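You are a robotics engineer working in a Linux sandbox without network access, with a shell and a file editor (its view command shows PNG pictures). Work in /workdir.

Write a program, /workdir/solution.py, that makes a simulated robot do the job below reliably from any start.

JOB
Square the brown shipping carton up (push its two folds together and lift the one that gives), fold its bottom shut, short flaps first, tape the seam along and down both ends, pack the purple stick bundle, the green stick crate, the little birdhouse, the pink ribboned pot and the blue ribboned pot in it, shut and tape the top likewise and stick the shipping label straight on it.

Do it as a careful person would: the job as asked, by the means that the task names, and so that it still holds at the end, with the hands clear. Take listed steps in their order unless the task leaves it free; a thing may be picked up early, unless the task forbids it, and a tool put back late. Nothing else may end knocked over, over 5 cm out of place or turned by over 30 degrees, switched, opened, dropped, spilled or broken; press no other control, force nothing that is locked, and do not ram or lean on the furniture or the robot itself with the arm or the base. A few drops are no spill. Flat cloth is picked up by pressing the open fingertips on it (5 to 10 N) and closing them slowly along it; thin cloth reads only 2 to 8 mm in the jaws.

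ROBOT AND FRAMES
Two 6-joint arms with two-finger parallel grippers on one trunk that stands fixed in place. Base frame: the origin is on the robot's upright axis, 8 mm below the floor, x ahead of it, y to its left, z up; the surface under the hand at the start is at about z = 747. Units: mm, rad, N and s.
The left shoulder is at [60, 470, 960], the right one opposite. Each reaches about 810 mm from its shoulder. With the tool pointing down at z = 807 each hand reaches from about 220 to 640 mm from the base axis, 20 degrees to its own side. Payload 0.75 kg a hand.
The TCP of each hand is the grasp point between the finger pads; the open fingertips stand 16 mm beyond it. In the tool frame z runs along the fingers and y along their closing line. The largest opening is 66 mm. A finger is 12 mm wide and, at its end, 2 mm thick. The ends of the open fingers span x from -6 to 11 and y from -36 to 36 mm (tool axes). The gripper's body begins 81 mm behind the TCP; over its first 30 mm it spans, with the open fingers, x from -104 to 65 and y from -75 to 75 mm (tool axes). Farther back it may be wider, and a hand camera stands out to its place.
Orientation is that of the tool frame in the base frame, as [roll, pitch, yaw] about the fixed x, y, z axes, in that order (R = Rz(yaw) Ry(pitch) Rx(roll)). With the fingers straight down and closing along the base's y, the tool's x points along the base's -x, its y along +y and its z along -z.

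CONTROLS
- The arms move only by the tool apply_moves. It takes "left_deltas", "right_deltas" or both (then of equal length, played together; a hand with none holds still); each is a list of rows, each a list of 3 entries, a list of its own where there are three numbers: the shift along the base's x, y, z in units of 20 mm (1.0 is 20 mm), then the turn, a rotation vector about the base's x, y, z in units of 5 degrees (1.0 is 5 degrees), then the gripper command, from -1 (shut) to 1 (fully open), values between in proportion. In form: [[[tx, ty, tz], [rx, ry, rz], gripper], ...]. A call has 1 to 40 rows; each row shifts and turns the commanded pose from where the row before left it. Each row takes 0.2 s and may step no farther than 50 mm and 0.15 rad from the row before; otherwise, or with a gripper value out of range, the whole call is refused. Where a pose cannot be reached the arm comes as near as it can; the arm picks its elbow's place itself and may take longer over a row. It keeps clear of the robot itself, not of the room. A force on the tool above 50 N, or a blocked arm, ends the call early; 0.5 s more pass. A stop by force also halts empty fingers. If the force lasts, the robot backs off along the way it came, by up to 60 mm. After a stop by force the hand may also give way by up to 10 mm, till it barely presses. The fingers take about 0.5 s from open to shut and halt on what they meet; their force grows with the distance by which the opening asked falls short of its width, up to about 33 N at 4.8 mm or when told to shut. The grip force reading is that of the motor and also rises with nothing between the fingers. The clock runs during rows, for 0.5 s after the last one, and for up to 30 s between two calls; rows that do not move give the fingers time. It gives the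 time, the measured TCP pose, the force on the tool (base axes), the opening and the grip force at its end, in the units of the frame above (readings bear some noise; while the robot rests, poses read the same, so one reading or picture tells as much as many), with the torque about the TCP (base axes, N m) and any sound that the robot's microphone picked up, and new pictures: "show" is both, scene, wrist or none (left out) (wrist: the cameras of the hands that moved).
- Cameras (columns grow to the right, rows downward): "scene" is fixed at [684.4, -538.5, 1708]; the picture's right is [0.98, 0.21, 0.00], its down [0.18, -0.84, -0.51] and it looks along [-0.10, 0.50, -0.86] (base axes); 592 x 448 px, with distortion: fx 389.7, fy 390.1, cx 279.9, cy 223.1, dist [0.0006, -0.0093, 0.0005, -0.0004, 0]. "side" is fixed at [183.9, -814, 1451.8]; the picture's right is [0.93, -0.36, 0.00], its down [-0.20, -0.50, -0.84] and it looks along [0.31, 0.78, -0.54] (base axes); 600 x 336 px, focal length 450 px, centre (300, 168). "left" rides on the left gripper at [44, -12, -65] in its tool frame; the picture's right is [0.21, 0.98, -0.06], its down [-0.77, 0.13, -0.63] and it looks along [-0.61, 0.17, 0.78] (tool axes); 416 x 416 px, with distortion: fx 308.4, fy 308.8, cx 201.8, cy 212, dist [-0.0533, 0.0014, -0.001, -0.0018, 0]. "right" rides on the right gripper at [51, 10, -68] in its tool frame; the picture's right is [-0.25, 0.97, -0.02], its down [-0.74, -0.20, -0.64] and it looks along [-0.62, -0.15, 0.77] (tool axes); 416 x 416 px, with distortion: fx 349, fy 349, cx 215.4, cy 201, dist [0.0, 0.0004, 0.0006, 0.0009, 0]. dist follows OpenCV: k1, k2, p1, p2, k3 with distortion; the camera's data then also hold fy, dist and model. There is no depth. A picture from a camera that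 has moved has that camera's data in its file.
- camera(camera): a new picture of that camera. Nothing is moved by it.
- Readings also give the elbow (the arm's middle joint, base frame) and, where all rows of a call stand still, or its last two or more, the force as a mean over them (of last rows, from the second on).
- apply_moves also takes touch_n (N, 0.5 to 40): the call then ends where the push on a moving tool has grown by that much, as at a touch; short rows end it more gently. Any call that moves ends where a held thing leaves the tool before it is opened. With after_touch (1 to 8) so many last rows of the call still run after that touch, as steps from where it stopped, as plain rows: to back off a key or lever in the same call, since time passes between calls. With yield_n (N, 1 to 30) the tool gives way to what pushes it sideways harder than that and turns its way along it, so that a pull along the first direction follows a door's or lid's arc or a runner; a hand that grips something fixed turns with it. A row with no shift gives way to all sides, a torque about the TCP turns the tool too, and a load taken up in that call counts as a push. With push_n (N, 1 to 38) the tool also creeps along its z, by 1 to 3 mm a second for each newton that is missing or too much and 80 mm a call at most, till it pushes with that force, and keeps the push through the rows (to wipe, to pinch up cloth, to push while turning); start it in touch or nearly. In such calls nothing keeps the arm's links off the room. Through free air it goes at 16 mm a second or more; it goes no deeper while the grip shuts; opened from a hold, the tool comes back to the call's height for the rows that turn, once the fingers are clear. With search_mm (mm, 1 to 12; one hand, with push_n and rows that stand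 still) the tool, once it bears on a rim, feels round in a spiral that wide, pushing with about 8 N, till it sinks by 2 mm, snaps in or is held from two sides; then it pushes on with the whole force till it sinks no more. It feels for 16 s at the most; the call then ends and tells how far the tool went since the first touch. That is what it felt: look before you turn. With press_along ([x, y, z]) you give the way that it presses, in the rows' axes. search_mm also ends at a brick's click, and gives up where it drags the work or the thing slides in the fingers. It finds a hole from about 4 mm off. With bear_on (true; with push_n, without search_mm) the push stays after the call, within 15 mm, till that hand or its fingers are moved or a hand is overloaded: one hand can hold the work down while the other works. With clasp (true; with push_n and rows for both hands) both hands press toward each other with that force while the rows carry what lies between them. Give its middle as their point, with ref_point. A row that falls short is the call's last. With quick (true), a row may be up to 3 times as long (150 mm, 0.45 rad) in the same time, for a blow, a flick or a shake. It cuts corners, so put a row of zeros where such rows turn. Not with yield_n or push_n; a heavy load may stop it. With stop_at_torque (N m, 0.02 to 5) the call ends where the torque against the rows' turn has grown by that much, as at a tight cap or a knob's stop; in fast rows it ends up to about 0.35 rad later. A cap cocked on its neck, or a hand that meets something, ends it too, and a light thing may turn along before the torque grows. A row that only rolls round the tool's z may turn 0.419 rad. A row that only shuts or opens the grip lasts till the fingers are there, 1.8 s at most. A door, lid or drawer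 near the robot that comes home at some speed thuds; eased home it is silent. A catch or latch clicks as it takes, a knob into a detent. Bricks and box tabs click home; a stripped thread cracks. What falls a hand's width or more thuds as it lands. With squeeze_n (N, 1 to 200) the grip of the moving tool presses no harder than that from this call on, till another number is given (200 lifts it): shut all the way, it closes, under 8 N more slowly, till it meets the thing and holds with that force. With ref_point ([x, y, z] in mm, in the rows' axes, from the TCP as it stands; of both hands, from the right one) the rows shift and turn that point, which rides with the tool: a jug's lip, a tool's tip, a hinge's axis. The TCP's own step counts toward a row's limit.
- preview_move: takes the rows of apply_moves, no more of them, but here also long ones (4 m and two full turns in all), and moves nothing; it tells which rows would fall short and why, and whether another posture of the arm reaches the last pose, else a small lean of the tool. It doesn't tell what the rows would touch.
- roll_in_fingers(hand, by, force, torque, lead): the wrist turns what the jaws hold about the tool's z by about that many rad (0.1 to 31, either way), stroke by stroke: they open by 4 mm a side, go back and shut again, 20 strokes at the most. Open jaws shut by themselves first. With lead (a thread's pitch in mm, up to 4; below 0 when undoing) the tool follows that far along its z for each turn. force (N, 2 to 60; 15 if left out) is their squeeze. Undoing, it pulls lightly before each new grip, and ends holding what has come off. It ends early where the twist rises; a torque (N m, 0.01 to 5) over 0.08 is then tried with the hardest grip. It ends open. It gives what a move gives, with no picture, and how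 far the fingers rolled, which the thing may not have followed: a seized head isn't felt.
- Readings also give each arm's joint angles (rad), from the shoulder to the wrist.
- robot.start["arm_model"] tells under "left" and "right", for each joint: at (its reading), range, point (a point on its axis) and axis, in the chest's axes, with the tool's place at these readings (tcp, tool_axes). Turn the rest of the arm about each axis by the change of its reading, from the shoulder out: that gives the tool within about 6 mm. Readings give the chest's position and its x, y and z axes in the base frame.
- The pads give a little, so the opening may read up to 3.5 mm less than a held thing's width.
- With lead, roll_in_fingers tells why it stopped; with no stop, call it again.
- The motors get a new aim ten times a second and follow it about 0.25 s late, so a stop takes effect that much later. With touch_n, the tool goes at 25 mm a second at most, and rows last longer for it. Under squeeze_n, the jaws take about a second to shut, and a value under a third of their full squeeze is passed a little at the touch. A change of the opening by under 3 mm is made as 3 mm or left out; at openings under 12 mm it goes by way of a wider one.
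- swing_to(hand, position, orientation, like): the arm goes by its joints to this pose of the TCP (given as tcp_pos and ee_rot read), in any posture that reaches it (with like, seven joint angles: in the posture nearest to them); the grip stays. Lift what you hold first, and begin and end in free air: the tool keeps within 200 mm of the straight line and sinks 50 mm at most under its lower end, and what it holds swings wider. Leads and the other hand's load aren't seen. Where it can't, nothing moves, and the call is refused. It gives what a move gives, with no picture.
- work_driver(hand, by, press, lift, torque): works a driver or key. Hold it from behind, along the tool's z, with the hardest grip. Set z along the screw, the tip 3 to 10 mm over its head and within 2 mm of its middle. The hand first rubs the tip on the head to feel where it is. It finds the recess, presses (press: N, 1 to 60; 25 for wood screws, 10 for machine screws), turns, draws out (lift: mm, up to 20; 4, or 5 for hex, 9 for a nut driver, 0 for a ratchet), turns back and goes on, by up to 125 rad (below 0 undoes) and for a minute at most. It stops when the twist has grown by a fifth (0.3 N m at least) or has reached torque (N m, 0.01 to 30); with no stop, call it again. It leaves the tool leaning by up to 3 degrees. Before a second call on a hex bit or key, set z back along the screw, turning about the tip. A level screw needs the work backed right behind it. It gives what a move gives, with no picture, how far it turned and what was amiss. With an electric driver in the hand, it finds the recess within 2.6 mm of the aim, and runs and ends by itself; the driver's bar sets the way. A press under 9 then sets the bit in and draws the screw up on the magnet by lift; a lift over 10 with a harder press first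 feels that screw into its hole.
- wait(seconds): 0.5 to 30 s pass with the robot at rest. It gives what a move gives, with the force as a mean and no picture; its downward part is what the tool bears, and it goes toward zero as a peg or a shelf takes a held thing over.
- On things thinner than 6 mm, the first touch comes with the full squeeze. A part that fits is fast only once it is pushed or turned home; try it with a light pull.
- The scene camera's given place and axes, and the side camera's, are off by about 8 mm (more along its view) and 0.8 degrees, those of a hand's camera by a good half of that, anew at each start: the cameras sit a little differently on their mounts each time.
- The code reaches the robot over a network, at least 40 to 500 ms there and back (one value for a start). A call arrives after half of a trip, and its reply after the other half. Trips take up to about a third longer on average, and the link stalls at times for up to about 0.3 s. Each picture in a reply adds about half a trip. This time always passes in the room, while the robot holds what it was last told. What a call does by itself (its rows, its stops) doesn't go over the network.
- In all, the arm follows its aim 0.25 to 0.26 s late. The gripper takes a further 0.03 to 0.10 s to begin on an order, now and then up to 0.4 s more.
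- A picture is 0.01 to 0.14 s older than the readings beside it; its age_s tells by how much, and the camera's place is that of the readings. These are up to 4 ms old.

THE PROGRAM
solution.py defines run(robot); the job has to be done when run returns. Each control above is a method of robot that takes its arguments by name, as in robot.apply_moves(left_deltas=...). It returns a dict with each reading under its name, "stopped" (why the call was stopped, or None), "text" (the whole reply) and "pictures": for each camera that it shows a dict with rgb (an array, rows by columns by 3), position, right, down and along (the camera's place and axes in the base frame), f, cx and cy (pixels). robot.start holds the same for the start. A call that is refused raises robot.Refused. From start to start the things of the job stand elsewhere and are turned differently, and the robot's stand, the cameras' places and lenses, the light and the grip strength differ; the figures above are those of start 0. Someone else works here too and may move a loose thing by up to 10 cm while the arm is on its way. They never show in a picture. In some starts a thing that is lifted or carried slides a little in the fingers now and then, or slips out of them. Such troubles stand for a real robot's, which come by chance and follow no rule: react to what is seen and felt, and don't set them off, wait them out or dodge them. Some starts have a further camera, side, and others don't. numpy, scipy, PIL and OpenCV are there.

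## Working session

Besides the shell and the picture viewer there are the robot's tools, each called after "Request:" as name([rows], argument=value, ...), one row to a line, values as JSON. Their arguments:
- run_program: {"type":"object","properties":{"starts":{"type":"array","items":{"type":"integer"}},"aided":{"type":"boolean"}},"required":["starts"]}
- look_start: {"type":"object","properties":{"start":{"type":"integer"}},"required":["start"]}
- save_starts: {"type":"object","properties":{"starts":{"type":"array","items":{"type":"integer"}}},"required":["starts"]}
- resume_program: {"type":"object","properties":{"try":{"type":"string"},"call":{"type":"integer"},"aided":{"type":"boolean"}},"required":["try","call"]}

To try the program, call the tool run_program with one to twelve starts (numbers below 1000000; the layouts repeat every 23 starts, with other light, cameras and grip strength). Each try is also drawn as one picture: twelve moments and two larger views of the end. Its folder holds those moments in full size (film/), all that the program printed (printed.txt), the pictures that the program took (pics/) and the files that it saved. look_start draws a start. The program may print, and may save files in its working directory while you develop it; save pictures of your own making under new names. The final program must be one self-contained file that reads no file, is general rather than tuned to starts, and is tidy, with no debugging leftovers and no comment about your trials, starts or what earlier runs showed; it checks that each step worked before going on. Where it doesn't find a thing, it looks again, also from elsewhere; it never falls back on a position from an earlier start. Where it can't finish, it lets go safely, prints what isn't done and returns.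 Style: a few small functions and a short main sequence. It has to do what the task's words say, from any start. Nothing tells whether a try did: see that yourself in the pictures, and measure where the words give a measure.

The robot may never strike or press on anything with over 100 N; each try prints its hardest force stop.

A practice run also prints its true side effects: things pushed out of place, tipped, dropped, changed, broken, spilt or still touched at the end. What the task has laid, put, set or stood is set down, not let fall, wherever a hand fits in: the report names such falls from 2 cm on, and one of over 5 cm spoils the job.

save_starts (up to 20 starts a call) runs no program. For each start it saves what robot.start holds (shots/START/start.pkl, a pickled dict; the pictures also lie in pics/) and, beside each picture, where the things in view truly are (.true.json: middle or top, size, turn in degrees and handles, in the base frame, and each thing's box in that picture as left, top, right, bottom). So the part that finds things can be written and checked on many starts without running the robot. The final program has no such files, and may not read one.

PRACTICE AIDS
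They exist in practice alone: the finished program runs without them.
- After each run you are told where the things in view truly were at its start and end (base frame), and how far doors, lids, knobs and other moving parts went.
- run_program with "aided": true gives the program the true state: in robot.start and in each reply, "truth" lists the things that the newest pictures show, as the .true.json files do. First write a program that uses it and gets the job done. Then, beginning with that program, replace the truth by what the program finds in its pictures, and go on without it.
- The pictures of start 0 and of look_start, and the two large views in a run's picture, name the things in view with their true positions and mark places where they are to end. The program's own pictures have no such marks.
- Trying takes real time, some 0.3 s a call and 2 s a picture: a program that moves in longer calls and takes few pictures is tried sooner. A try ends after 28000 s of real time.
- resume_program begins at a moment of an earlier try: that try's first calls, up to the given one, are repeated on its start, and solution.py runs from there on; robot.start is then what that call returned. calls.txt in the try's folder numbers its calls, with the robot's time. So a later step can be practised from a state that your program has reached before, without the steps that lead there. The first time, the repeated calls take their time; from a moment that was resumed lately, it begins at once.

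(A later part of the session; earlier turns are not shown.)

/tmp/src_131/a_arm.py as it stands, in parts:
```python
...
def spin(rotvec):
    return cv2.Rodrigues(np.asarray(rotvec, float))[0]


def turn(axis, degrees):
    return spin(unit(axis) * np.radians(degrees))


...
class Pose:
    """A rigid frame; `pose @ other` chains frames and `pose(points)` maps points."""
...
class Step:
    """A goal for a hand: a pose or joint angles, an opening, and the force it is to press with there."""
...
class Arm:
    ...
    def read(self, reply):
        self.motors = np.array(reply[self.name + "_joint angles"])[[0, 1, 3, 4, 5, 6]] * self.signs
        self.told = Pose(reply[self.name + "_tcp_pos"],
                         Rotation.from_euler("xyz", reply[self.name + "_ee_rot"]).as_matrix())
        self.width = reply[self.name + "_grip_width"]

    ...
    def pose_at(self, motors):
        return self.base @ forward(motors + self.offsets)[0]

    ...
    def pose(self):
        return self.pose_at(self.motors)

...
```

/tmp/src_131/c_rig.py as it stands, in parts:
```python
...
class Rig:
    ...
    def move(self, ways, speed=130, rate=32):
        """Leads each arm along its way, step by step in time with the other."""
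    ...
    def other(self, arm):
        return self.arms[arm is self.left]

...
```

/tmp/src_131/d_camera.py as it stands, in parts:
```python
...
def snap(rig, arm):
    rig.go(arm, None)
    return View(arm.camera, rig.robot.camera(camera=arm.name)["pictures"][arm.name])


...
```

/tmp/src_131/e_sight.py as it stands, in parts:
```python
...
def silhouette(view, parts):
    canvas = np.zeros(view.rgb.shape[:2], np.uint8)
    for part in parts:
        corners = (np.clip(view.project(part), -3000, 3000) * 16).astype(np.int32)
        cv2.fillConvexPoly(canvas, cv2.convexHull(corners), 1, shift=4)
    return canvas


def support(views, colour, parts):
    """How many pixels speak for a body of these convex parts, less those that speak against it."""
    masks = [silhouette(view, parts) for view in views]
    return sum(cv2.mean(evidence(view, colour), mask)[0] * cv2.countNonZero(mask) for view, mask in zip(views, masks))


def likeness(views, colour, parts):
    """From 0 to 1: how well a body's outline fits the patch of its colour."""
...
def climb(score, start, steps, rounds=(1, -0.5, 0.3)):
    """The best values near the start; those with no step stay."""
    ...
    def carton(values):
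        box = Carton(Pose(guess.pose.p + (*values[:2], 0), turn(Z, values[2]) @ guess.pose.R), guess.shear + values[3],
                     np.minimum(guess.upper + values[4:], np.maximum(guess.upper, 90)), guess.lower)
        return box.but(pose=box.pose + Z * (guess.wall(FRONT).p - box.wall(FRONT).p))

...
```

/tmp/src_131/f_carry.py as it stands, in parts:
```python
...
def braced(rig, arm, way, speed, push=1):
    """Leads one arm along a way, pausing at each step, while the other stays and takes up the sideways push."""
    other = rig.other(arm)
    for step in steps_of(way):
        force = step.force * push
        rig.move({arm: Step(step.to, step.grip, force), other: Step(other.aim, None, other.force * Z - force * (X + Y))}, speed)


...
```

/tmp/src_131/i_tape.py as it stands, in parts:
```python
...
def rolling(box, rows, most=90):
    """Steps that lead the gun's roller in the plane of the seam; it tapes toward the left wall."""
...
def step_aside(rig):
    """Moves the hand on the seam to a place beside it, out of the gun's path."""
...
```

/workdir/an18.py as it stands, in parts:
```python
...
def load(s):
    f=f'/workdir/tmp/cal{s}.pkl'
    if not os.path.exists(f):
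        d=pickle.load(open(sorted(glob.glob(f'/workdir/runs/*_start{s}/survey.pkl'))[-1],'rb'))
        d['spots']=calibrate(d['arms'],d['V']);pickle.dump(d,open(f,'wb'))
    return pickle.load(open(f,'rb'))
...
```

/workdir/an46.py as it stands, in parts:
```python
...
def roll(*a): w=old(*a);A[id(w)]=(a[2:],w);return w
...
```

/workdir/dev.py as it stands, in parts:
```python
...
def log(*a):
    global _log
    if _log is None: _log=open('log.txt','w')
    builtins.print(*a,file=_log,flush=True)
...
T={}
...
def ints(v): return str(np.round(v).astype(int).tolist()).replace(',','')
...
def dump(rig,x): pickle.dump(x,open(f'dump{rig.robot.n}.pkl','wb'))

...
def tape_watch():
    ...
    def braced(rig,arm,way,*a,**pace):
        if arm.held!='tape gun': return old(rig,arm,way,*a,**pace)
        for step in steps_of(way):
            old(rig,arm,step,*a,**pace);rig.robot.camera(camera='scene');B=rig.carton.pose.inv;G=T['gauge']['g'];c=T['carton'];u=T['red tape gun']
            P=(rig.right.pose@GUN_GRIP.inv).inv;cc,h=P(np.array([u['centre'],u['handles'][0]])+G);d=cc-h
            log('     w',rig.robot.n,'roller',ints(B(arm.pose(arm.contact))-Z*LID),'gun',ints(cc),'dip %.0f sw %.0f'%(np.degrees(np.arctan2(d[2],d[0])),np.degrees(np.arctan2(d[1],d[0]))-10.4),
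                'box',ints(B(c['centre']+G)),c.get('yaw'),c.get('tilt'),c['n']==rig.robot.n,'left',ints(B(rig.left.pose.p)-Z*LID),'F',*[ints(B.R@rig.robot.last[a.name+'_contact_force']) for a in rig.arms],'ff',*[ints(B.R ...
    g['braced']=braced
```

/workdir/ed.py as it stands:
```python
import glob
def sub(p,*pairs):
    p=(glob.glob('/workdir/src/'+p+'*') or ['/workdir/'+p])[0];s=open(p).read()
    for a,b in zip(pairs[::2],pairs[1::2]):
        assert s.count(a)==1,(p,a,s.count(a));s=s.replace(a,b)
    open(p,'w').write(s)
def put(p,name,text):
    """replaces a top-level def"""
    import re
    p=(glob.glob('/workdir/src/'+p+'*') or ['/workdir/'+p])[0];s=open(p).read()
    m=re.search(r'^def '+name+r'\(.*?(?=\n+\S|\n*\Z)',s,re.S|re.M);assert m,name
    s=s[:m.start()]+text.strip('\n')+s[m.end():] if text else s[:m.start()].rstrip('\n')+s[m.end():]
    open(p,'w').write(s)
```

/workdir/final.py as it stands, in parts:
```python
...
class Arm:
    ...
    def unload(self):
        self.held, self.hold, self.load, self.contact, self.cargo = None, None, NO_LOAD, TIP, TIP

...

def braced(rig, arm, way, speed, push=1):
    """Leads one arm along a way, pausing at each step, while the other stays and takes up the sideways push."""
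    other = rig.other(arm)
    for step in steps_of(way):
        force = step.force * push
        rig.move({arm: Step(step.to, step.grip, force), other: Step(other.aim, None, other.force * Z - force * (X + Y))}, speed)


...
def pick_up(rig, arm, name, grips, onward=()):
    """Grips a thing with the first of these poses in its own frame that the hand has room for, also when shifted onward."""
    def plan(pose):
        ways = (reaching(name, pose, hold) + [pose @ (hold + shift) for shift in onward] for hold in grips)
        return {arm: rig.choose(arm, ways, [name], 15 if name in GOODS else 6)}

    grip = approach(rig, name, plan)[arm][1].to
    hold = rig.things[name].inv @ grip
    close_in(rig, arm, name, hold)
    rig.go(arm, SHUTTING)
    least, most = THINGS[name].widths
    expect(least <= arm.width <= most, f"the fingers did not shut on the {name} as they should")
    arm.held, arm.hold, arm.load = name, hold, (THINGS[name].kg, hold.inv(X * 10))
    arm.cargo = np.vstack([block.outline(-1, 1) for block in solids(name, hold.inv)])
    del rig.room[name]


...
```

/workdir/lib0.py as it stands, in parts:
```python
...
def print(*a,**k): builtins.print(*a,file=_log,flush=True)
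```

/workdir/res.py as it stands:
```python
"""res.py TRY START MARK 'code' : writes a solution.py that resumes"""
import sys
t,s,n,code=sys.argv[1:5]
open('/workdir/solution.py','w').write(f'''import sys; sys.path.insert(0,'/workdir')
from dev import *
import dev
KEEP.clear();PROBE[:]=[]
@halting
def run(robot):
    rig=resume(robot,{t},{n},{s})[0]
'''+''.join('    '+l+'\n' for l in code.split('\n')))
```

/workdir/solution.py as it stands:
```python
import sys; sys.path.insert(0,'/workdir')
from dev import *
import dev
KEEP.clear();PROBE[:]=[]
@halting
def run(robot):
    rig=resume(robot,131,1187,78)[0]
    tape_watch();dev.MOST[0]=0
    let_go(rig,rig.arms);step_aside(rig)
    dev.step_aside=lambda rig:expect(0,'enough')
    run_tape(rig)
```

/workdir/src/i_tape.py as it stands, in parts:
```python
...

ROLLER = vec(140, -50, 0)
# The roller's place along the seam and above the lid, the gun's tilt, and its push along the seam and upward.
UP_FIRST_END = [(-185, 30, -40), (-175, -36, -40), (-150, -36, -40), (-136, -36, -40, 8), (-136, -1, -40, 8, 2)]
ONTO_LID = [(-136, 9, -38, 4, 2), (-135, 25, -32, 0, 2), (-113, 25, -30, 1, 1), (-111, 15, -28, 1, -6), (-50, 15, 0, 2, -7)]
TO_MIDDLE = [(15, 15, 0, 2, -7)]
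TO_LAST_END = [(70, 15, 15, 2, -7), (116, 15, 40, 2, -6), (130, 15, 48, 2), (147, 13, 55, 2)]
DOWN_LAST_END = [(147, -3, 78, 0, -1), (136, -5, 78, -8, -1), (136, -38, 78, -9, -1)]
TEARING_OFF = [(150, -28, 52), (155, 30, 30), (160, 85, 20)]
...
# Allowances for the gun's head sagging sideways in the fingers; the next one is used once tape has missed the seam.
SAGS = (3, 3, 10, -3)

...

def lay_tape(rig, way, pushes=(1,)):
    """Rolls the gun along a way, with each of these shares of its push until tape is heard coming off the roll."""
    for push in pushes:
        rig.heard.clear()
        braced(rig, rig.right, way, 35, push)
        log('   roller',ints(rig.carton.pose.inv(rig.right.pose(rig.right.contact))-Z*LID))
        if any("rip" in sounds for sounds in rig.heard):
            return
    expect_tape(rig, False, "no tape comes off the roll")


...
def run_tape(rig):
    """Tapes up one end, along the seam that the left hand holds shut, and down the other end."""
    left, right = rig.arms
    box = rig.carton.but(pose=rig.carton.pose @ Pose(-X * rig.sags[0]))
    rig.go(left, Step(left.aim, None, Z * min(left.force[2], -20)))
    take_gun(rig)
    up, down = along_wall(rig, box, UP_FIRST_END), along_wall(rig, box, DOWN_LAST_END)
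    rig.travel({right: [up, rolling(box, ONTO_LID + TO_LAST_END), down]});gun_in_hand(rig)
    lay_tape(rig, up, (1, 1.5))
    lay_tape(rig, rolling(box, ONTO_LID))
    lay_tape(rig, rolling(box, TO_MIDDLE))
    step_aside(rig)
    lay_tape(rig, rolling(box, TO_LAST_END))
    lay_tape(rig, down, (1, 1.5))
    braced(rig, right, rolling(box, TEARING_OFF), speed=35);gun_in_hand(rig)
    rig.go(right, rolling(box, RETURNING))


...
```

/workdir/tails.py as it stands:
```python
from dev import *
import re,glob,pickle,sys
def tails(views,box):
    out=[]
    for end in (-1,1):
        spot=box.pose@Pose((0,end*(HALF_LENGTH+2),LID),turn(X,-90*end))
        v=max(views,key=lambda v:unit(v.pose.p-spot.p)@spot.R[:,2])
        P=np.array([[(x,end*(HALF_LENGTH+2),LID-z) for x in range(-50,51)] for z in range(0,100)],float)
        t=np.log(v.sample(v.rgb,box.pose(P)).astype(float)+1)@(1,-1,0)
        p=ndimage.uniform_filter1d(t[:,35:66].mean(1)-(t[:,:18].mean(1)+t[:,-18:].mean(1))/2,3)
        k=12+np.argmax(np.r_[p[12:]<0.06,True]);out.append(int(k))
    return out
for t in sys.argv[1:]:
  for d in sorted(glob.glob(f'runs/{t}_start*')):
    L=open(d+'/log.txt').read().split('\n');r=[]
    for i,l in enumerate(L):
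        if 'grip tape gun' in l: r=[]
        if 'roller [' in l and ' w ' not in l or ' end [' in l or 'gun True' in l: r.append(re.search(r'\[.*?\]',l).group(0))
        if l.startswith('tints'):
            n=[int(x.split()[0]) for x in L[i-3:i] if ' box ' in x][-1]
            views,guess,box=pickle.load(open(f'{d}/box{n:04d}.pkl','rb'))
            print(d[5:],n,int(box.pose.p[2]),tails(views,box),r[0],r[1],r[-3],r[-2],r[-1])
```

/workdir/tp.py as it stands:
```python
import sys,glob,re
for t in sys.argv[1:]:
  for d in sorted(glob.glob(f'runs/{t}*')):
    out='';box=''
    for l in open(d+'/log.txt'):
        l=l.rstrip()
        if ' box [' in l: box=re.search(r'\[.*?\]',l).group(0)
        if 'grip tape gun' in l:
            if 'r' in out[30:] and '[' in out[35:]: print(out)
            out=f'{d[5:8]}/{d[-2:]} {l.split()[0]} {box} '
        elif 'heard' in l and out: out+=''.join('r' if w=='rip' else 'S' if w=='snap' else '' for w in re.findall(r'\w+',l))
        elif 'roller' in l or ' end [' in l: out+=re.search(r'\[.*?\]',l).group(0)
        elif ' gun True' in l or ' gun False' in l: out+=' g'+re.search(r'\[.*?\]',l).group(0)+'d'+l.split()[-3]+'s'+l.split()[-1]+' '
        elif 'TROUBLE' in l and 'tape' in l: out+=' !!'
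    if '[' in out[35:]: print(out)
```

View /workdir/tmp/m.png

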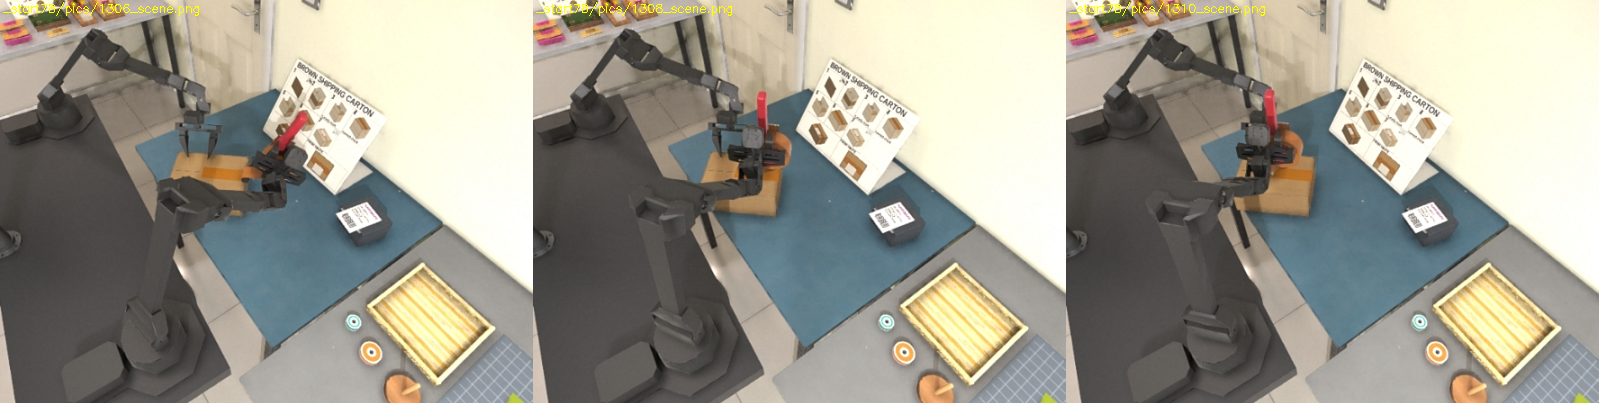

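```bash
cd /workdir && python3 - <<'E'
from ed import *
s=open('dev.py').read();i=s.index("                'box',ints(B(c['centre']+G))");j=s.index('\n',i)
s=s[:i]+"                'W',arm.width,rig.robot.last['right_grip_force'],'true',ints(B((P.inv)(cc+turn(Z,np.degrees(np.arctan2(d[1],d[0]))-10.4)@turn(Y,-np.degrees(np.arctan2(d[2],d[0])))@ROLLER))-Z*LID))"+s[j:]
open('dev.py','w').write(s)
E
cat > tw.sh <<'E'
grep -E ' w [0-9]|heard|tints|STOP|TROUBLE|grip tape' runs/$1_start*/log.txt | sed -E 's/ +~ [0-9]+ heard://; s/ +w [0-9]+ roller//; s/ gun \[[^]]*\]//' | sed -E ':a;/^ (rip|snap)[^[]*$/{N;s/\n//;ba}' | cut -c1-170
E
python3 res.py 131 78 1187 "tape_watch();dev.MOST[0]=0
let_go(rig,rig.arms);step_aside(rig)
run_tape(rig)"; grep -E 'mark|box \[' runs/131_start70/log.txt | sed -n '5,14p' | cut -c1-100
```

```text
== mark 282 2 squaring the carton 188s clock 617
311 box [381 -40 886] moved [1 -12] -1 shear 18 [-2 1 -2 0] 0.98 4
== mark 311 3 standing it up 73s clock 683
334 box [380 -32 886] moved [0 -4] -1 shear 0 [-2 55 -1 95] 0.97 2
367 box [415 -32 886] moved [35 0] 19 shear 0 [90 90 87 90] 0.99 2
442 box [414 -35 886] moved [-1 -3] -0 shear 0 [86 90 90 90] 0.96 4
== mark 443 trouble
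468 box [415 -35 886] moved [0 0] 0 shear 0 [86 90 85 90] 0.97 4
== mark 503 trouble
524 box [414 -35 886] moved [-1 1] 0 shear 0 [87 90 85 90] 0.99 2
```

Request:
resume_program(try="131_start78", call=1187, aided=true)

```text
start 78: the program ran to its end; ended at 2470 s after 83 calls; force stops 0; side effects: pc carton front top is still touched; pc gun is still touched; picture: runs/134_start78/film.png
truly, at the start (base frame, mm): brown shipping carton middle [428.0, -75.0, 740.0], turned -80.0 degrees; purple stick bundle middle [654.0, -129.0, 750.0], turned 3.0 degrees; brown shipping carton inside top [384.0, -83.0, 827.0], turned -80.0 degrees; green stick crate middle [449.0, 122.0, 754.0], turned -139.0 degrees; little birdhouse middle [482.0, 278.0, 769.0], turned -1.0 degrees; pink ribboned pot middle [349.0, 119.0, 769.0], turned 18.0 degrees; blue ribboned pot middle [621.0, 177.0, 769.0], turned -132.0 degrees; shipping label middle [717.0, -431.0, 814.0], turned -98.0 degrees; orange satin reel middle [502.0, -736.0, 746.0], turned -87.0 degrees; teal satin reel middle [516.0, -656.0, 746.0], turned -127.0 degrees; ribbon post middle [503.0, -842.0, 792.0], turned -87.0 degrees; brown shipping carton left bottom flap middle [334.0, -57.0, 747.0], turned to 0.0 degrees (shut 90.0, open 0.0); brown shipping carton left wall middle [422.0, -41.0, 747.0], turned to 2.0 degrees (shut 90.0, open 0.0); brown shipping carton front bottom flap middle [336.0, -92.0, 740.0], turned to 0.0 degrees (shut 90.0, open 0.0); brown shipping carton left top flap middle [511.0, -25.0, 747.0], turned to 0.0 degrees (shut 90.0, open 0.0); red tape gun middle [467.0, -438.0, 767.0], turned -18.0 degrees
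truly, at the end (base frame, mm): brown shipping carton middle [452.0, 12.0, 791.0], turned -38.0 degrees; shipping label middle [717.0, -431.0, 814.0], turned -98.0 degrees; brown shipping carton front top flap middle [425.0, -22.0, 841.0], turned to 90.3 degrees (shut 90.0, open 0.0); red tape gun middle [539.0, -169.0, 1049.0], turned 144.0 degrees; brown shipping carton left top flap middle [337.0, -9.0, 838.0], turned to 90.0 degrees (shut 90.0, open 0.0); brown shipping carton back top flap middle [372.0, -92.0, 841.0], turned to 90.1 degrees (shut 90.0, open 0.0); brown shipping carton left wall middle [303.0, 18.0, 791.0], turned to 89.8 degrees (shut 90.0, open 0.0); brown shipping carton back wall middle [345.0, -126.0, 791.0], turned to 90.2 degrees (shut 90.0, open 0.0); brown shipping carton right wall middle [495.0, -132.0, 791.0], turned to 89.8 degrees (shut 90.0, open 0.0); carton leaflet middle [841.0, -72.0, 871.0], turned -86.0 degrees
truly, parts that move: brown shipping carton left bottom flap turns from 90 (shut) to 0 (open) degrees: 0 at the start, 0 to 0 on the way, 0 at the end; brown shipping carton left wall turns from 90 (shut) to 0 (open) degrees: 2 at the start, 2 to 89.8 on the way, 89.8 at the end; brown shipping carton front bottom flap turns from 90 (shut) to 0 (open) degrees: 0 at the start, 0 to 0 on the way, 0 at the end; brown shipping carton left top flap turns from 90 (shut) to 0 (open) degrees: 0 at the start, 0 to 90 on the way, 90 at the end; brown shipping carton back top flap turns from 90 (shut) to 0 (open) degrees: 90.2 at the start, 90.1 to 90.2 on the way, 90.1 at the end; brown shipping carton back wall turns from 90 (shut) to 0 (open) degrees: 90.3 at the start, 90.2 to 90.3 on the way, 90.2 at the end; brown shipping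 carton front top flap turns from 90 (shut) to 0 (open) degrees: 90.3 at the start, 90.2 to 90.3 on the way, 90.3 at the end; brown shipping carton right top flap turns from 90 (shut) to 0 (open) degrees: 90 at the start, 90 to 90 on the way, 90 at the end
```

```bash
cd /workdir && sh tw.sh 134
```

```text
1209 grip tape gun right 22.0
 [-3 -186 29] dip -0 sw 1 W 22.0 20.0 true [-3 -187 30]
 [-5 -174 -39] dip -1 sw 1 W 22.0 20.5 true [-4 -176 -39]
 [-5 -148 -39] dip -1 sw 0 W 22.0 19.3 true [-3 -149 -38]
 rip [-4 -129 -37] dip -0 sw 5 W 22.7 20.3 true [-4 -138 -46]
 rip [-5 -127 -1] dip -1 sw 6 W 22.7 19.9 true [-2 -138 -15]
 [-4 -126 9] dip -1 sw 6 W 22.7 19.6 true [-1 -138 -3]
 [-4 -133 26] dip -1 sw 6 W 22.7 19.6 true [-2 -146 15]
 [-4 -109 24] dip -2 sw 6 W 22.7 20.1 true [-1 -124 13]
 rip [-5 -108 14] dip -1 sw 1 W 22.0 19.4 true [-3 -110 12]
 rip, rip, rip [-7 -45 13] dip -0 sw -1 W 22.0 20.3 true [-8 -43 14]
 rip, rip [-9 20 12] dip -1 sw -0 W 22.0 19.8 true [-7 22 14]
 rip [-5 75 13] dip -1 sw 0 W 22.0 19.7 true [-6 74 14]
 rip, rip [-5 119 10] dip 0 sw 1 W 22.0 19.9 true [-10 116 13]
 [-6 137 10] dip 0 sw 1 W 22.0 20.4 true [-11 132 14]
 [-5 154 7] dip 0 sw 1 W 22.0 19.2 true [-9 152 11]
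 [-4 149 -10] dip 0 sw 1 W 22.0 19.9 true [-8 145 -6]
 rip [-5 123 -12] dip 0 sw -7 W 23.4 20.4 true [-8 136 -24]
 rip, snap, rip [-6 121 -43] dip 1 sw -8 W 23.4 19.6 true [-12 136 -58]
 [-5 150 -31] dip 1 sw -8 W 23.8 19.8 true [-10 166 -44]
 [-4 156 25] dip 0 sw -8 W 23.8 20.0 true [-8 178 20]
 snap [-5 160 80] dip 0 sw -8 W 23.8 20.0 true [-9 183 78]
```

```bash
cd /workdir && grep -n "braced(" src/*.py | grep -v "def " | cut -c1-150 && python3 - <<'E'
from ed import *
sub('i_',
'[(-185, 30, -40), (-175, -36, -40), (-150, -36, -40), (-136, -36, -40, 8), (-136, -1, -40, 8, 2)]','[(-185, 30, -42), (-175, -33, -42), (-150, -33, -42), (-136, -33, -42, 7.5), (-136, -5, -42, 7, 2)]',
'[(-136, 9, -38, 4, 2),','[(-136, 8, -38, 3, 2),',
'[(147, -3, 78, 0, -1), (136, -5, 78, -8, -1), (136, -38, 78, -9, -1)]','[(147, -3, 78), (136, -4, 78, -7.5), (136, -35, 78, -7, -1)]',
'SAGS = (3, 3, 10, -3)','SAGS = (5, 5, 10, 0)',
'''def lay_tape(rig, way, pushes=(1,)):
    """Rolls the gun along a way, with each of these shares of its push until tape is heard coming off the roll."""
    for push in pushes:
        rig.heard.clear()
        braced(rig, rig.right, way, 35, push)
''','''def lead_gun(rig, step, push):
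    """Pressed on a wall, the gun swings in the jaws and pries them open; the wrist makes up for that swing."""
    right = rig.right
    swing = SWING * max(right.width - right.gripped_width, 0) * np.sign(right.force @ rig.carton.pose.R[:, 1] + 1)
    braced(rig, right, Step(step.to @ Pose(R=turn(Z, swing)), None, step.force * push), speed=35)


def lay_tape(rig, way):
    """Rolls the gun along a way, and presses harder at its end until tape is heard coming off the roll."""
    rig.heard.clear()
    for steps, push in ((way, 1), (way[-1:], 1.1), (way[-1:], 1.4)):
        for step in steps:
            lead_gun(rig, step, push)
''',
"-Z*LID))\n","-Z*LID),'%.1f'%(rig.right.width-rig.right.gripped_width))\n",
'ROLLER = vec(140, -50, 0)','ROLLER = vec(140, -50, 0)\nSWING = 6.5  # degrees by which the gun has swung for each mm by which the jaws are pried open',
'''    lay_tape(rig, up, (1, 1.5))
    lay_tape(rig, rolling(box, ONTO_LID))
    lay_tape(rig, rolling(box, TO_MIDDLE))
    step_aside(rig)
    lay_tape(rig, rolling(box, TO_LAST_END))
    lay_tape(rig, down, (1, 1.5))
''','''    for way in (up[:-1], up[-1:], rolling(box, ONTO_LID), rolling(box, TO_MIDDLE)):
        lay_tape(rig, way)
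    step_aside(rig)
    for way in (rolling(box, TO_LAST_END), down[:-1], down[-1:]):
        lay_tape(rig, way)
''')
sub('f_','def braced(rig, arm, way, speed, push=1):','def braced(rig, arm, way, speed):',
'''        force = step.force * push
        rig.move({arm: Step(step.to, step.grip, force), other: Step(other.aim, None, other.force * Z - force * (X + Y))}, speed)''',
'''        rig.move({arm: step, other: Step(other.aim, None, other.force * Z - step.force * (X + Y))}, speed)''',
'    arm.held, arm.hold, arm.load = name, hold, (THINGS[name].kg, hold.inv(X * 10))','    arm.held, arm.hold, arm.gripped_width, arm.load = name, hold, arm.width, (THINGS[name].kg, hold.inv(X * 10))')
sub('a_','        self.held, self.hold, self.load, self.contact, self.cargo = None, None, NO_LOAD, TIP, TIP','        self.held = self.hold = self.gripped_width = None\n        self.load, self.contact, self.cargo = NO_LOAD, TIP, TIP')
sub('tp.py',"out+=re.search(r'\\[.*?\\]',l).group(0)\n        elif ' gun","out+=re.search(r'\\[.*?\\]( [-0-9.]+$)?',l).group(0).replace('] ',']').replace(']0.0',']')\n        elif ' gun")
E
python3 res.py 131 70 311 "fold_shut(rig);mark(rig,'shut');tape_watch();dev.MOST[0]=0
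tape_seam(rig,turning_space(rig, rig.carton.pose))"
```

```text
src/g_square.py:166:    braced(rig, right, take, speed=35);log(rig.robot.n,'topple',right.width)
src/h_fold.py:135:    braced(rig, right, shut_front, speed=60);probe(rig,'front')
src/h_fold.py:137:    braced(rig, left, shut_back, speed=60)
src/i_tape.py:60:        braced(rig, rig.right, way, 35, push)
src/i_tape.py:95:    braced(rig, right, rolling(box, TEARING_OFF), speed=35);gun_in_hand(rig)
src/m_main.py:43:            braced(rig, arm, arm.goal @ Pose(-Z * 30) + Z * 70, speed=60)
```

Request:
resume_program(try="131_start70", call=311, aided=true)

```text
start 70: the program ran to its end; ended at 908 s after 120 calls; force stops 0; side effects: pc carton back bottom is still touched; pc gun is still touched; picture: runs/135_start70/film.png
truly, at the start (base frame, mm): brown shipping carton middle [472.0, 12.0, 752.0], turned -94.0 degrees; purple stick bundle middle [374.0, 332.0, 762.0], turned -7.0 degrees; brown shipping carton inside top [427.0, 15.0, 838.0], turned -94.0 degrees; green stick crate middle [583.0, 216.0, 766.0], turned -88.0 degrees; little birdhouse middle [483.0, 340.0, 781.0], turned -154.0 degrees; pink ribboned pot middle [639.0, 305.0, 780.0], turned -94.0 degrees; blue ribboned pot middle [352.0, 230.0, 780.0], turned 84.0 degrees; shipping label middle [643.0, -416.0, 825.0], turned -94.0 degrees; brown shipping carton back bottom flap middle [367.0, -151.0, 761.0], turned to 0.0 degrees (shut 90.0, open 0.0); brown shipping carton front bottom flap middle [378.0, 18.0, 752.0], turned to 0.0 degrees (shut 90.0, open 0.0); brown shipping carton left bottom flap middle [385.0, 53.0, 759.0], turned to 0.0 degrees (shut 90.0, open 0.0); brown shipping carton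 back wall middle [460.0, -157.0, 761.0], turned to 178.0 degrees (shut 90.0, open 0.0); brown shipping carton left wall middle [474.0, 47.0, 759.0], turned to 2.0 degrees (shut 90.0, open 0.0); brown shipping carton back top flap middle [554.0, -164.0, 761.0], turned to 0.0 degrees (shut 90.0, open 0.0); brown shipping carton front top flap middle [566.0, 6.0, 752.0], turned to 0.0 degrees (shut 90.0, open 0.0); brown shipping carton left top flap middle [564.0, 41.0, 759.0], turned to 0.0 degrees (shut 90.0, open 0.0)
truly, at the end (base frame, mm): brown shipping carton middle [335.0, -94.0, 886.0], turned -48.0 degrees; purple stick bundle middle [374.0, 332.0, 762.0], turned -7.0 degrees; brown shipping carton inside top [399.0, -36.0, 931.0], turned -48.0 degrees; green stick crate middle [583.0, 216.0, 766.0], turned -88.0 degrees; little birdhouse middle [483.0, 340.0, 781.0], turned -154.0 degrees; pink ribboned pot middle [639.0, 305.0, 780.0], turned -94.0 degrees; blue ribboned pot middle [352.0, 230.0, 780.0], turned 84.0 degrees; shipping label middle [643.0, -416.0, 825.0], turned -94.0 degrees; brown shipping carton back bottom flap middle [433.0, -8.0, 937.0], turned to 90.3 degrees (shut 90.0, open 0.0); red tape gun middle [239.0, 140.0, 1068.0], turned -38.0 degrees; brown shipping carton left bottom flap middle [347.0, 21.0, 933.0], turned to 90.0 degrees (shut 90.0, open 0.0); brown shipping carton back wall middle [465.0, 21.0, 886.0], turned to 90.9 degrees (shut 90.0, open 0.0); brown shipping carton left wall middle [318.0, 53.0, 886.0], turned to 89.1 degrees (shut 90.0, open 0.0); brown shipping carton front bottom flap middle [367.0, -65.0, 937.0], turned to 90.2 degrees (shut 90.0, open 0.0); brown shipping carton right bottom flap middle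 [454.0, -94.0, 933.0], turned to 90.0 degrees (shut 90.0, open 0.0); brown shipping carton back top flap middle [465.0, 21.0, 793.0], turned to -0.1 degrees (shut 90.0, open 0.0)
truly, parts that move: brown shipping carton back bottom flap turns from 90 (shut) to 0 (open) degrees: 0 at the start, -3.7 to 90.3 on the way, 90.3 at the end; brown shipping carton front bottom flap turns from 90 (shut) to 0 (open) degrees: 0 at the start, 0 to 90.3 on the way, 90.2 at the end; brown shipping carton left bottom flap turns from 90 (shut) to 0 (open) degrees: 0 at the start, 0 to 97.3 on the way, 90 at the end; brown shipping carton back wall turns from 90 (shut) to 0 (open) degrees: 178 at the start, 90.3 to 178 on the way, 90.9 at the end; brown shipping carton left wall turns from 90 (shut) to 0 (open) degrees: 2 at the start, 2 to 89.7 on the way, 89.1 at the end; brown shipping carton back top flap turns from 90 (shut) to 0 (open) degrees: 0 at the start, -0.3 to 0.8 on the way, -0.1 at the end; brown shipping carton front top flap turns from 90 (shut) to 0 (open) degrees: 0 at the start, 0 to 1.8 on the way, 1.4 at the end; brown shipping carton left top flap turns from 90 (shut) to 0 (open) degrees: 0 at the start, 0 to 0 on the way, 0 at the end
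```

```bash
cd /workdir && sh tw.sh 135; grep -E 'box \[|mark|true ' runs/135*/log.txt | grep -v ' w ' | cut -c1-130; python3 tails.py 135
```

```text
!! STOP call 338 stopped in row 30 (left hand): the held thing left the tool; the commanded pose is now the measured one
382 grip tape gun right 21.7
 [-3 -186 30] dip -4 sw 0 W 21.7 22.1 true [11 -187 30]
 [-4 -175 -36] dip -4 sw 1 W 21.7 22.2 true [9 -177 -36]
 [-4 -150 -36] dip -5 sw 0 W 21.7 21.3 true [10 -152 -34]
 rip [-5 -132 -35] dip -5 sw 3 W 22.3 22.0 true [12 -138 -39]
 rip [-3 -123 7] dip -8 sw 8 W 23.2 22.5 true [21 -138 -11]
 [-3 -111 36] dip -9 sw 8 W 23.2 21.7 true [23 -125 18]
 [-2 -114 50] dip -9 sw 9 W 23.2 21.8 true [23 -133 31]
 [-4 -89 45] dip -9 sw 9 W 23.2 21.4 true [22 -108 28]
 [-8 -92 23] dip -7 sw 2 W 22.9 22.5 true [15 -95 20]
 snap, rip, rip [-10 -21 14] dip -7 sw 0 W 21.7 22.2 true [11 -23 14]
 rip [-4 19 13] dip -7 sw -0 W 21.7 21.8 true [13 19 15]
 [-5 75 13] dip -8 sw 0 W 21.7 22.2 true [15 73 14]
 snap [-5 121 8] dip -8 sw 4 W 22.3 21.9 true [14 113 15]
 [-7 147 1] dip -8 sw -0 W 21.7 22.0 true [13 147 2]
 [-7 154 5] dip -9 sw -0 W 21.7 22.7 true [14 155 7]
 [-7 154 5] dip -9 sw -0 W 21.7 21.9 true [14 155 7]
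 [-7 156 6] dip -9 sw -0 W 21.7 22.0 true [15 157 6]
TROUBLE no tape comes off the roll ['run_tape102', 'lay_tape73', 'expect_tape54', 'expect23']
335 box [381 -31 886] moved [1 -3] -1 shear 0 [-1 56 -1 95] 0.97 2
     true lbf=51 rbf=96 bw=91 walls off [1 -2 0] [1 -2 0] [-1 -3 0]
373 box [398 -34 886] moved [17 -3] 10 shear 0 [90 90 88 90] 0.99 2
     true bbf=90 lbf=90 fbf=90 rbf=90 bw=91 walls off [2 2 0] [1 3 0] [3 3 0] [0 1 0]
== mark 373 shut
== mark 431 trouble
```

```bash
cd /workdir && python3 - <<'E'
s=open('dev.py').read()
s+='''
def gun_views():
    g=globals();old=g['braced'];oh=g['hoist'];D=[]
    def shot(rig):
        v=snap(rig,rig.right);G=T['gauge']['g'];u=T['red tape gun'];cc,h=(rig.right.pose@GUN_GRIP.inv).inv(np.array([u['centre'],u['handles'][0]])+G);d=cc-h
        D.append((v,cc,np.degrees(np.arctan2(d[2],d[0])),np.degrees(np.arctan2(d[1],d[0]))-10.4,rig.right.width));pickle.dump(D,open('gunviews.pkl','wb'))
    def braced(rig,arm,way,*a,**pace):
        old(rig,arm,way,*a,**pace)
        if arm.held=='tape gun': shot(rig)
    def hoist(rig,arm):
        shot(rig);oh(rig,arm);shot(rig)
    g['braced']=braced;g['hoist']=hoist
'''
open('dev.py','w').write(s)
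E
python3 res.py 135 70 373 "gun_views();dev.MOST[0]=0
run_tape(rig)"; sed -n 1,45p src/b_shapes.py
```

```text
# ---------------------------------------------------------------- shapes

DOWN = axes(-Z, -X)
CARD, HALF_WIDTH, HALF_LENGTH, RIM, FLAP_END = 3.5, 86.7, 121.7, 47.0, 136.0
LID = RIM + 1.5 * CARD
BACK, LEFT, FRONT, RIGHT = range(4)
SHUT = (90, 90, 90, 90)


class Block:
    """A box about the origin of a frame, its upright edges rounded by some radius."""

    def __init__(self, pose, size, radius=0):
        self.pose, self.half, self.radius = pose, np.array(size, float) / 2, radius

    def distance(self, points):
        d = np.abs((points - self.pose.p) @ self.pose.R) - self.half
        flat = d[..., :2] + self.radius
        flat = np.linalg.norm(np.maximum(flat, 0), axis=-1) + np.minimum(flat.max(-1), 0) - self.radius
        return np.hypot(np.maximum(flat, 0), np.maximum(d[..., 2], 0)) + np.minimum(np.maximum(flat, d[..., 2]), 0)

    def outline(self, *levels):
        """Points round the block at levels from -1 (its foot) to 1 (its top)."""
        angles = np.radians(np.arange(0, 360, 30 if self.radius else 45))
        ways = np.stack([np.cos(angles), np.sin(angles), 0 * angles], 1)
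        ring = np.sign(ways.round(3)) * (self.half - self.radius) + ways * self.radius
        return self.pose(np.vstack([ring + Z * self.half * level for level in levels]))

    def filling(self):
        return self.pose(grid(*(np.linspace(-half, half, int(half / 10) + 2) for half in self.half)))


class Cloud:
    """A body that is known by points on it."""

    def __init__(self, points):
        self.tree = cKDTree(points)

    def distance(self, points):
        return self.tree.query(points, distance_upper_bound=70)[0] - 20


def clearance(points, blocks):
```

Request:
resume_program(try="135_start70", call=373, aided=true)

```text
start 70: the program ran to its end; ended at 948 s after 88 calls; force stops 0; side effects: pc carton back bottom is still touched; pc gun is still touched; picture: runs/136_start70/film.png
truly, at the start (base frame, mm): brown shipping carton middle [472.0, 12.0, 752.0], turned -94.0 degrees; purple stick bundle middle [374.0, 332.0, 762.0], turned -7.0 degrees; brown shipping carton inside top [427.0, 15.0, 838.0], turned -94.0 degrees; green stick crate middle [583.0, 216.0, 766.0], turned -88.0 degrees; little birdhouse middle [483.0, 340.0, 781.0], turned -154.0 degrees; pink ribboned pot middle [639.0, 305.0, 780.0], turned -94.0 degrees; blue ribboned pot middle [352.0, 230.0, 780.0], turned 84.0 degrees; shipping label middle [643.0, -416.0, 825.0], turned -94.0 degrees; brown shipping carton back bottom flap middle [367.0, -151.0, 761.0], turned to 0.0 degrees (shut 90.0, open 0.0); brown shipping carton front bottom flap middle [378.0, 18.0, 752.0], turned to 0.0 degrees (shut 90.0, open 0.0); brown shipping carton left bottom flap middle [385.0, 53.0, 759.0], turned to 0.0 degrees (shut 90.0, open 0.0); brown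 shipping carton back wall middle [460.0, -157.0, 761.0], turned to 178.0 degrees (shut 90.0, open 0.0); brown shipping carton left wall middle [474.0, 47.0, 759.0], turned to 2.0 degrees (shut 90.0, open 0.0); brown shipping carton back top flap middle [554.0, -164.0, 761.0], turned to 0.0 degrees (shut 90.0, open 0.0); brown shipping carton front top flap middle [566.0, 6.0, 752.0], turned to 0.0 degrees (shut 90.0, open 0.0); brown shipping carton left top flap middle [564.0, 41.0, 759.0], turned to 0.0 degrees (shut 90.0, open 0.0)
truly, at the end (base frame, mm): brown shipping carton middle [334.0, -95.0, 886.0], turned -48.0 degrees; purple stick bundle middle [374.0, 332.0, 762.0], turned -7.0 degrees; brown shipping carton inside top [398.0, -36.0, 931.0], turned -48.0 degrees; green stick crate middle [583.0, 216.0, 766.0], turned -88.0 degrees; little birdhouse middle [483.0, 340.0, 781.0], turned -154.0 degrees; pink ribboned pot middle [639.0, 305.0, 780.0], turned -94.0 degrees; blue ribboned pot middle [352.0, 230.0, 780.0], turned 84.0 degrees; shipping label middle [643.0, -416.0, 825.0], turned -94.0 degrees; brown shipping carton back bottom flap middle [432.0, -9.0, 937.0], turned to 90.3 degrees (shut 90.0, open 0.0); red tape gun middle [522.0, -173.0, 1137.0], turned 130.0 degrees; brown shipping carton left bottom flap middle [346.0, 20.0, 933.0], turned to 90.0 degrees (shut 90.0, open 0.0); brown shipping carton back wall middle [464.0, 20.0, 886.0], turned to 90.9 degrees (shut 90.0, open 0.0); brown shipping carton left wall middle [317.0, 53.0, 886.0], turned to 89.1 degrees (shut 90.0, open 0.0); brown shipping carton front bottom flap middle [366.0, -66.0, 937.0], turned to 90.2 degrees (shut 90.0, open 0.0); brown shipping carton right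 bottom flap middle [453.0, -95.0, 933.0], turned to 90.0 degrees (shut 90.0, open 0.0); brown shipping carton back top flap middle [465.0, 21.0, 793.0], turned to -0.8 degrees (shut 90.0, open 0.0)
truly, parts that move: brown shipping carton back bottom flap turns from 90 (shut) to 0 (open) degrees: 0 at the start, -1.3 to 90.3 on the way, 90.3 at the end; brown shipping carton front bottom flap turns from 90 (shut) to 0 (open) degrees: 0 at the start, 0 to 90.3 on the way, 90.2 at the end; brown shipping carton left bottom flap turns from 90 (shut) to 0 (open) degrees: 0 at the start, 0 to 97.3 on the way, 90 at the end; brown shipping carton back wall turns from 90 (shut) to 0 (open) degrees: 178 at the start, 90.3 to 178 on the way, 90.9 at the end; brown shipping carton left wall turns from 90 (shut) to 0 (open) degrees: 2 at the start, 2 to 89.7 on the way, 89.1 at the end; brown shipping carton back top flap turns from 90 (shut) to 0 (open) degrees: 0 at the start, -1.1 to 0.8 on the way, -0.8 at the end; brown shipping carton front top flap turns from 90 (shut) to 0 (open) degrees: 0 at the start, 0 to 1.8 on the way, 1.2 at the end; brown shipping carton left top flap turns from 90 (shut) to 0 (open) degrees: 0 at the start, 0 to 0 on the way, 0 at the end
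```

```bash
cd /workdir && cat > an49.py <<'E'
from dev import *
HUB=np.array([turn(Z,a)@X*37.4 for a in range(0,360,5)])+(36,8.5,24)
def slipped(v): return Pose(v[:3],spin(np.radians([0,*v[3:]])))
for t in sys.argv[1:]:
  D=pickle.load(open(glob.glob(f'runs/{t}_*/gunviews.pkl')[0],'rb'))
  x=np.zeros(5);ims=[]
  for k,(v,cc,dip,sw,W) in enumerate(D):
    tool=v.camera.arm.pose_at(v.motors);parts=lambda x:[(tool@slipped(x)@GUN_GRIP.inv)(HUB)];t0=time.time()
    x=climb(lambda x:support([v],'red or pink',parts(x)),x,(3,3,3,0,0) if k==0 else (1,0,0,2,2))
    print(k,x,'true %.1f %.1f'%(dip,sw),ints(cc),'%.2f'%likeness([v],'red or pink',parts(x)),'%.1fs'%(time.time()-t0))
    im=v.rgb.copy();cv2.drawContours(im,cv2.findContours(silhouette(v,parts(x)),cv2.RETR_LIST,cv2.CHAIN_APPROX_NONE)[0],-1,(0,255,0),1);ims.append(im)
  cv2.imwrite('tmp/m.png',cv2.resize(np.hstack([ims[k] for k in (0,1,6,len(D)-5)]),None,fx=.75,fy=.75,interpolation=cv2.INTER_AREA)[...,::-1])
E
python3 an49.py 136
```

```text
0 [-1.1 -5.4  8.2  0.   0. ] true -0.3 0.3 [4 0 0] 0.99 0.1s
1 [ 1.2 -5.4  8.2 -4.7 -0.6] true -6.2 0.6 [3 0 -1] 0.99 0.1s
2 [ 1.7 -5.4  8.2 -4.4 -0.5] true -6.0 0.0 [3 -1 -4] 0.99 0.1s
3 [ 1.9 -5.4  8.2 -3.  -0.3] true -5.8 0.5 [2 0 -4] 0.99 0.1s
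4 [ 2.7 -5.4  8.2 -1.   0.1] true -6.0 -0.0 [3 -1 -4] 0.99 0.1s
5 [ 4.3 -5.4  8.2  0.5 -5.3] true -6.3 6.1 [0 3 -4] 0.99 0.1s
6 [  7.1  -5.4   8.2   2.7 -13.4] true -5.8 13.6 [0 7 -3] 0.98 0.1s
7 [ 9.1 -5.4  8.2 -5.  -5.9] true -5.5 5.4 [7 3 -2] 0.99 0.1s
8 [ 9.5 -5.4  8.2 -4.5 -5.6] true -5.6 4.7 [6 2 -3] 0.99 0.1s
9 [ 9.4 -5.4  8.2 -5.1 -4.7] true -5.6 3.5 [8 2 -2] 0.99 0.1s
10 [ 9.5 -5.4  8.2 -6.3 -0.4] true -5.6 -0.2 [9 -1 -2] 0.98 0.1s
11 [ 7.  -5.4  8.2 -6.9  4. ] true -6.1 -5.1 [9 -2 -1] 0.98 0.1s
12 [ 7.1 -5.4  8.2 -6.2  4.3] true -5.5 -5.5 [8 -3 0] 0.98 0.1s
13 [ 6.8 -5.4  8.2 -4.3  4.5] true -4.3 -4.9 [9 -2 2] 0.98 0.1s
14 [ 7.4 -5.4  8.2 -0.6 -0.1] true -4.0 -0.5 [8 1 2] 0.98 0.1s
15 [ 7.4 -5.4  8.2 -0.5  0. ] true -3.6 -0.9 [9 2 3] 0.64 0.1s
16 [ 7.7 -5.4  8.2  0.1  0.2] true -4.1 -0.8 [9 1 3] 0.51 0.1s
17 [ 8.1 -5.4  8.2  1.   0.3] true -3.7 -0.6 [10 1 4] 0.30 0.1s
18 [  8.6  -5.4   8.2 -60.9  19.5] true -2.7 -10.6 [9 -5 4] 0.73 0.1s
19 [ -6.3  -5.4   8.2 -44.7  24. ] true -0.7 -20.0 [10 -10 5] 0.87 0.1s
20 [ 8.6 -5.4  8.2 10.2 12. ] true -0.6 -9.5 [10 -4 5] 0.89 0.1s
```

View /workdir/tmp/m.png

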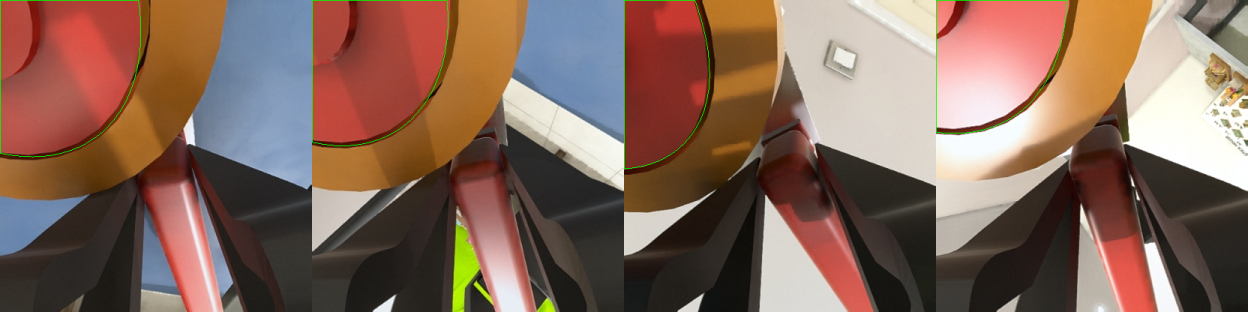

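```bash
cd /workdir && python3 - <<'E'
from ed import *
sub('i_',
'(-136, -5, -42, 7, 2)]','(-136, 0, -42, 8.5)]',
'[(-136, 8, -38, 3, 2), (-135, 25, -32, 0, 2), (-113, 25, -30, 1, 1), (-111, 15, -28, 1, -6), (-50, 15, 0, 2, -7)]',
'[(-136, 12, -38, 3), (-133, 29, -32), (-111, 28, -30), (-111, 15, -30, 0, -1), (-109, 15, -28, 0, -6),\n            (-50, 15, 0, 2, -7)]',
'(136, -35, 78, -7, -1)]','(136, -37, 78, -8.5)]','(way[-1:], 1.1), (way[-1:], 1.4)','(way[-1:], 1.25), (way[-1:], 1.5)')
put('i_','lead_gun','''def lead_gun(rig, step, push):
    """Pressed on a wall, the gun swings and pries the jaws open; the hand makes up for that, across its push."""
    right, force = rig.right, step.force * push
    swing = SWING * max(right.width - right.gripped_width, 0) * np.sign(right.force @ rig.carton.pose.R[:, 1] + 1)
    lag = step.to.R @ (right.contact - turn(Z, -swing) @ right.contact)
    braced(rig, right, Step(step.to + (lag - force * (force @ lag) / max(force @ force, 1)), None, force), speed=35)''')
E
python3 res.py 135 70 373 "tape_watch();dev.MOST[0]=0
tape_seam(rig,turning_space(rig, rig.carton.pose))"
```

```text
(no output)
```

Request:
resume_program(try="135_start70", call=373, aided=true)

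```text
start 70: the program ran to its end; ended at 917 s after 66 calls; force stops 0; side effects: pc carton back bottom is still touched; pc gun is still touched; picture: runs/137_start70/film.png
truly, at the start (base frame, mm): brown shipping carton middle [472.0, 12.0, 752.0], turned -94.0 degrees; purple stick bundle middle [374.0, 332.0, 762.0], turned -7.0 degrees; brown shipping carton inside top [427.0, 15.0, 838.0], turned -94.0 degrees; green stick crate middle [583.0, 216.0, 766.0], turned -88.0 degrees; little birdhouse middle [483.0, 340.0, 781.0], turned -154.0 degrees; pink ribboned pot middle [639.0, 305.0, 780.0], turned -94.0 degrees; blue ribboned pot middle [352.0, 230.0, 780.0], turned 84.0 degrees; shipping label middle [643.0, -416.0, 825.0], turned -94.0 degrees; brown shipping carton back bottom flap middle [367.0, -151.0, 761.0], turned to 0.0 degrees (shut 90.0, open 0.0); brown shipping carton front bottom flap middle [378.0, 18.0, 752.0], turned to 0.0 degrees (shut 90.0, open 0.0); brown shipping carton left bottom flap middle [385.0, 53.0, 759.0], turned to 0.0 degrees (shut 90.0, open 0.0); brown shipping carton back wall middle [460.0, -157.0, 761.0], turned to 178.0 degrees (shut 90.0, open 0.0); brown shipping carton left wall middle [474.0, 47.0, 759.0], turned to 2.0 degrees (shut 90.0, open 0.0); brown shipping carton back top flap middle [554.0, -164.0, 761.0], turned to 0.0 degrees (shut 90.0, open 0.0); brown shipping carton front top flap middle [566.0, 6.0, 752.0], turned to 0.0 degrees (shut 90.0, open 0.0); brown shipping carton left top flap middle [564.0, 41.0, 759.0], turned to 0.0 degrees (shut 90.0, open 0.0)
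truly, at the end (base frame, mm): purple stick bundle middle [374.0, 332.0, 762.0], turned -7.0 degrees; brown shipping carton inside top [398.0, -34.0, 931.0], turned -48.0 degrees; green stick crate middle [583.0, 216.0, 766.0], turned -88.0 degrees; little birdhouse middle [483.0, 340.0, 781.0], turned -154.0 degrees; pink ribboned pot middle [639.0, 305.0, 780.0], turned -94.0 degrees; blue ribboned pot middle [352.0, 230.0, 780.0], turned 84.0 degrees; shipping label middle [643.0, -416.0, 825.0], turned -94.0 degrees; brown shipping carton back bottom flap middle [432.0, -7.0, 937.0], turned to 90.3 degrees (shut 90.0, open 0.0); red tape gun middle [250.0, 144.0, 1027.0], turned -52.0 degrees; brown shipping carton left bottom flap middle [346.0, 23.0, 933.0], turned to 90.0 degrees (shut 90.0, open 0.0); brown shipping carton back wall middle [464.0, 22.0, 886.0], turned to 91.0 degrees (shut 90.0, open 0.0); brown shipping carton left wall middle [317.0, 55.0, 886.0], turned to 89.0 degrees (shut 90.0, open 0.0); brown shipping carton front bottom flap middle [366.0, -64.0, 937.0], turned to 90.2 degrees (shut 90.0, open 0.0); brown shipping carton right bottom flap middle [452.0, -93.0, 933.0], turned to 90.0 degrees (shut 90.0, open 0.0); brown shipping carton back top flap middle [464.0, 22.0, 793.0], turned to 0.0 degrees (shut 90.0, open 0.0); brown shipping carton left top flap middle [317.0, 55.0, 796.0], turned to 0.0 degrees (shut 90.0, open 0.0)
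truly, parts that move: brown shipping carton back bottom flap turns from 90 (shut) to 0 (open) degrees: 0 at the start, 0 to 90.3 on the way, 90.3 at the end; brown shipping carton front bottom flap turns from 90 (shut) to 0 (open) degrees: 0 at the start, 0 to 90.3 on the way, 90.2 at the end; brown shipping carton left bottom flap turns from 90 (shut) to 0 (open) degrees: 0 at the start, 0 to 90 on the way, 90 at the end; brown shipping carton back wall turns from 90 (shut) to 0 (open) degrees: 178 at the start, 90.9 to 178 on the way, 91 at the end; brown shipping carton left wall turns from 90 (shut) to 0 (open) degrees: 2 at the start, 2 to 89.1 on the way, 89 at the end; brown shipping carton back top flap turns from 90 (shut) to 0 (open) degrees: 0 at the start, 0 to 1.2 on the way, 0 at the end; brown shipping carton front top flap turns from 90 (shut) to 0 (open) degrees: 0 at the start, 0 to 1.4 on the way, 1.4 at the end; brown shipping carton left top flap turns from 90 (shut) to 0 (open) degrees: 0 at the start, 0 to 0 on the way, 0 at the end
```

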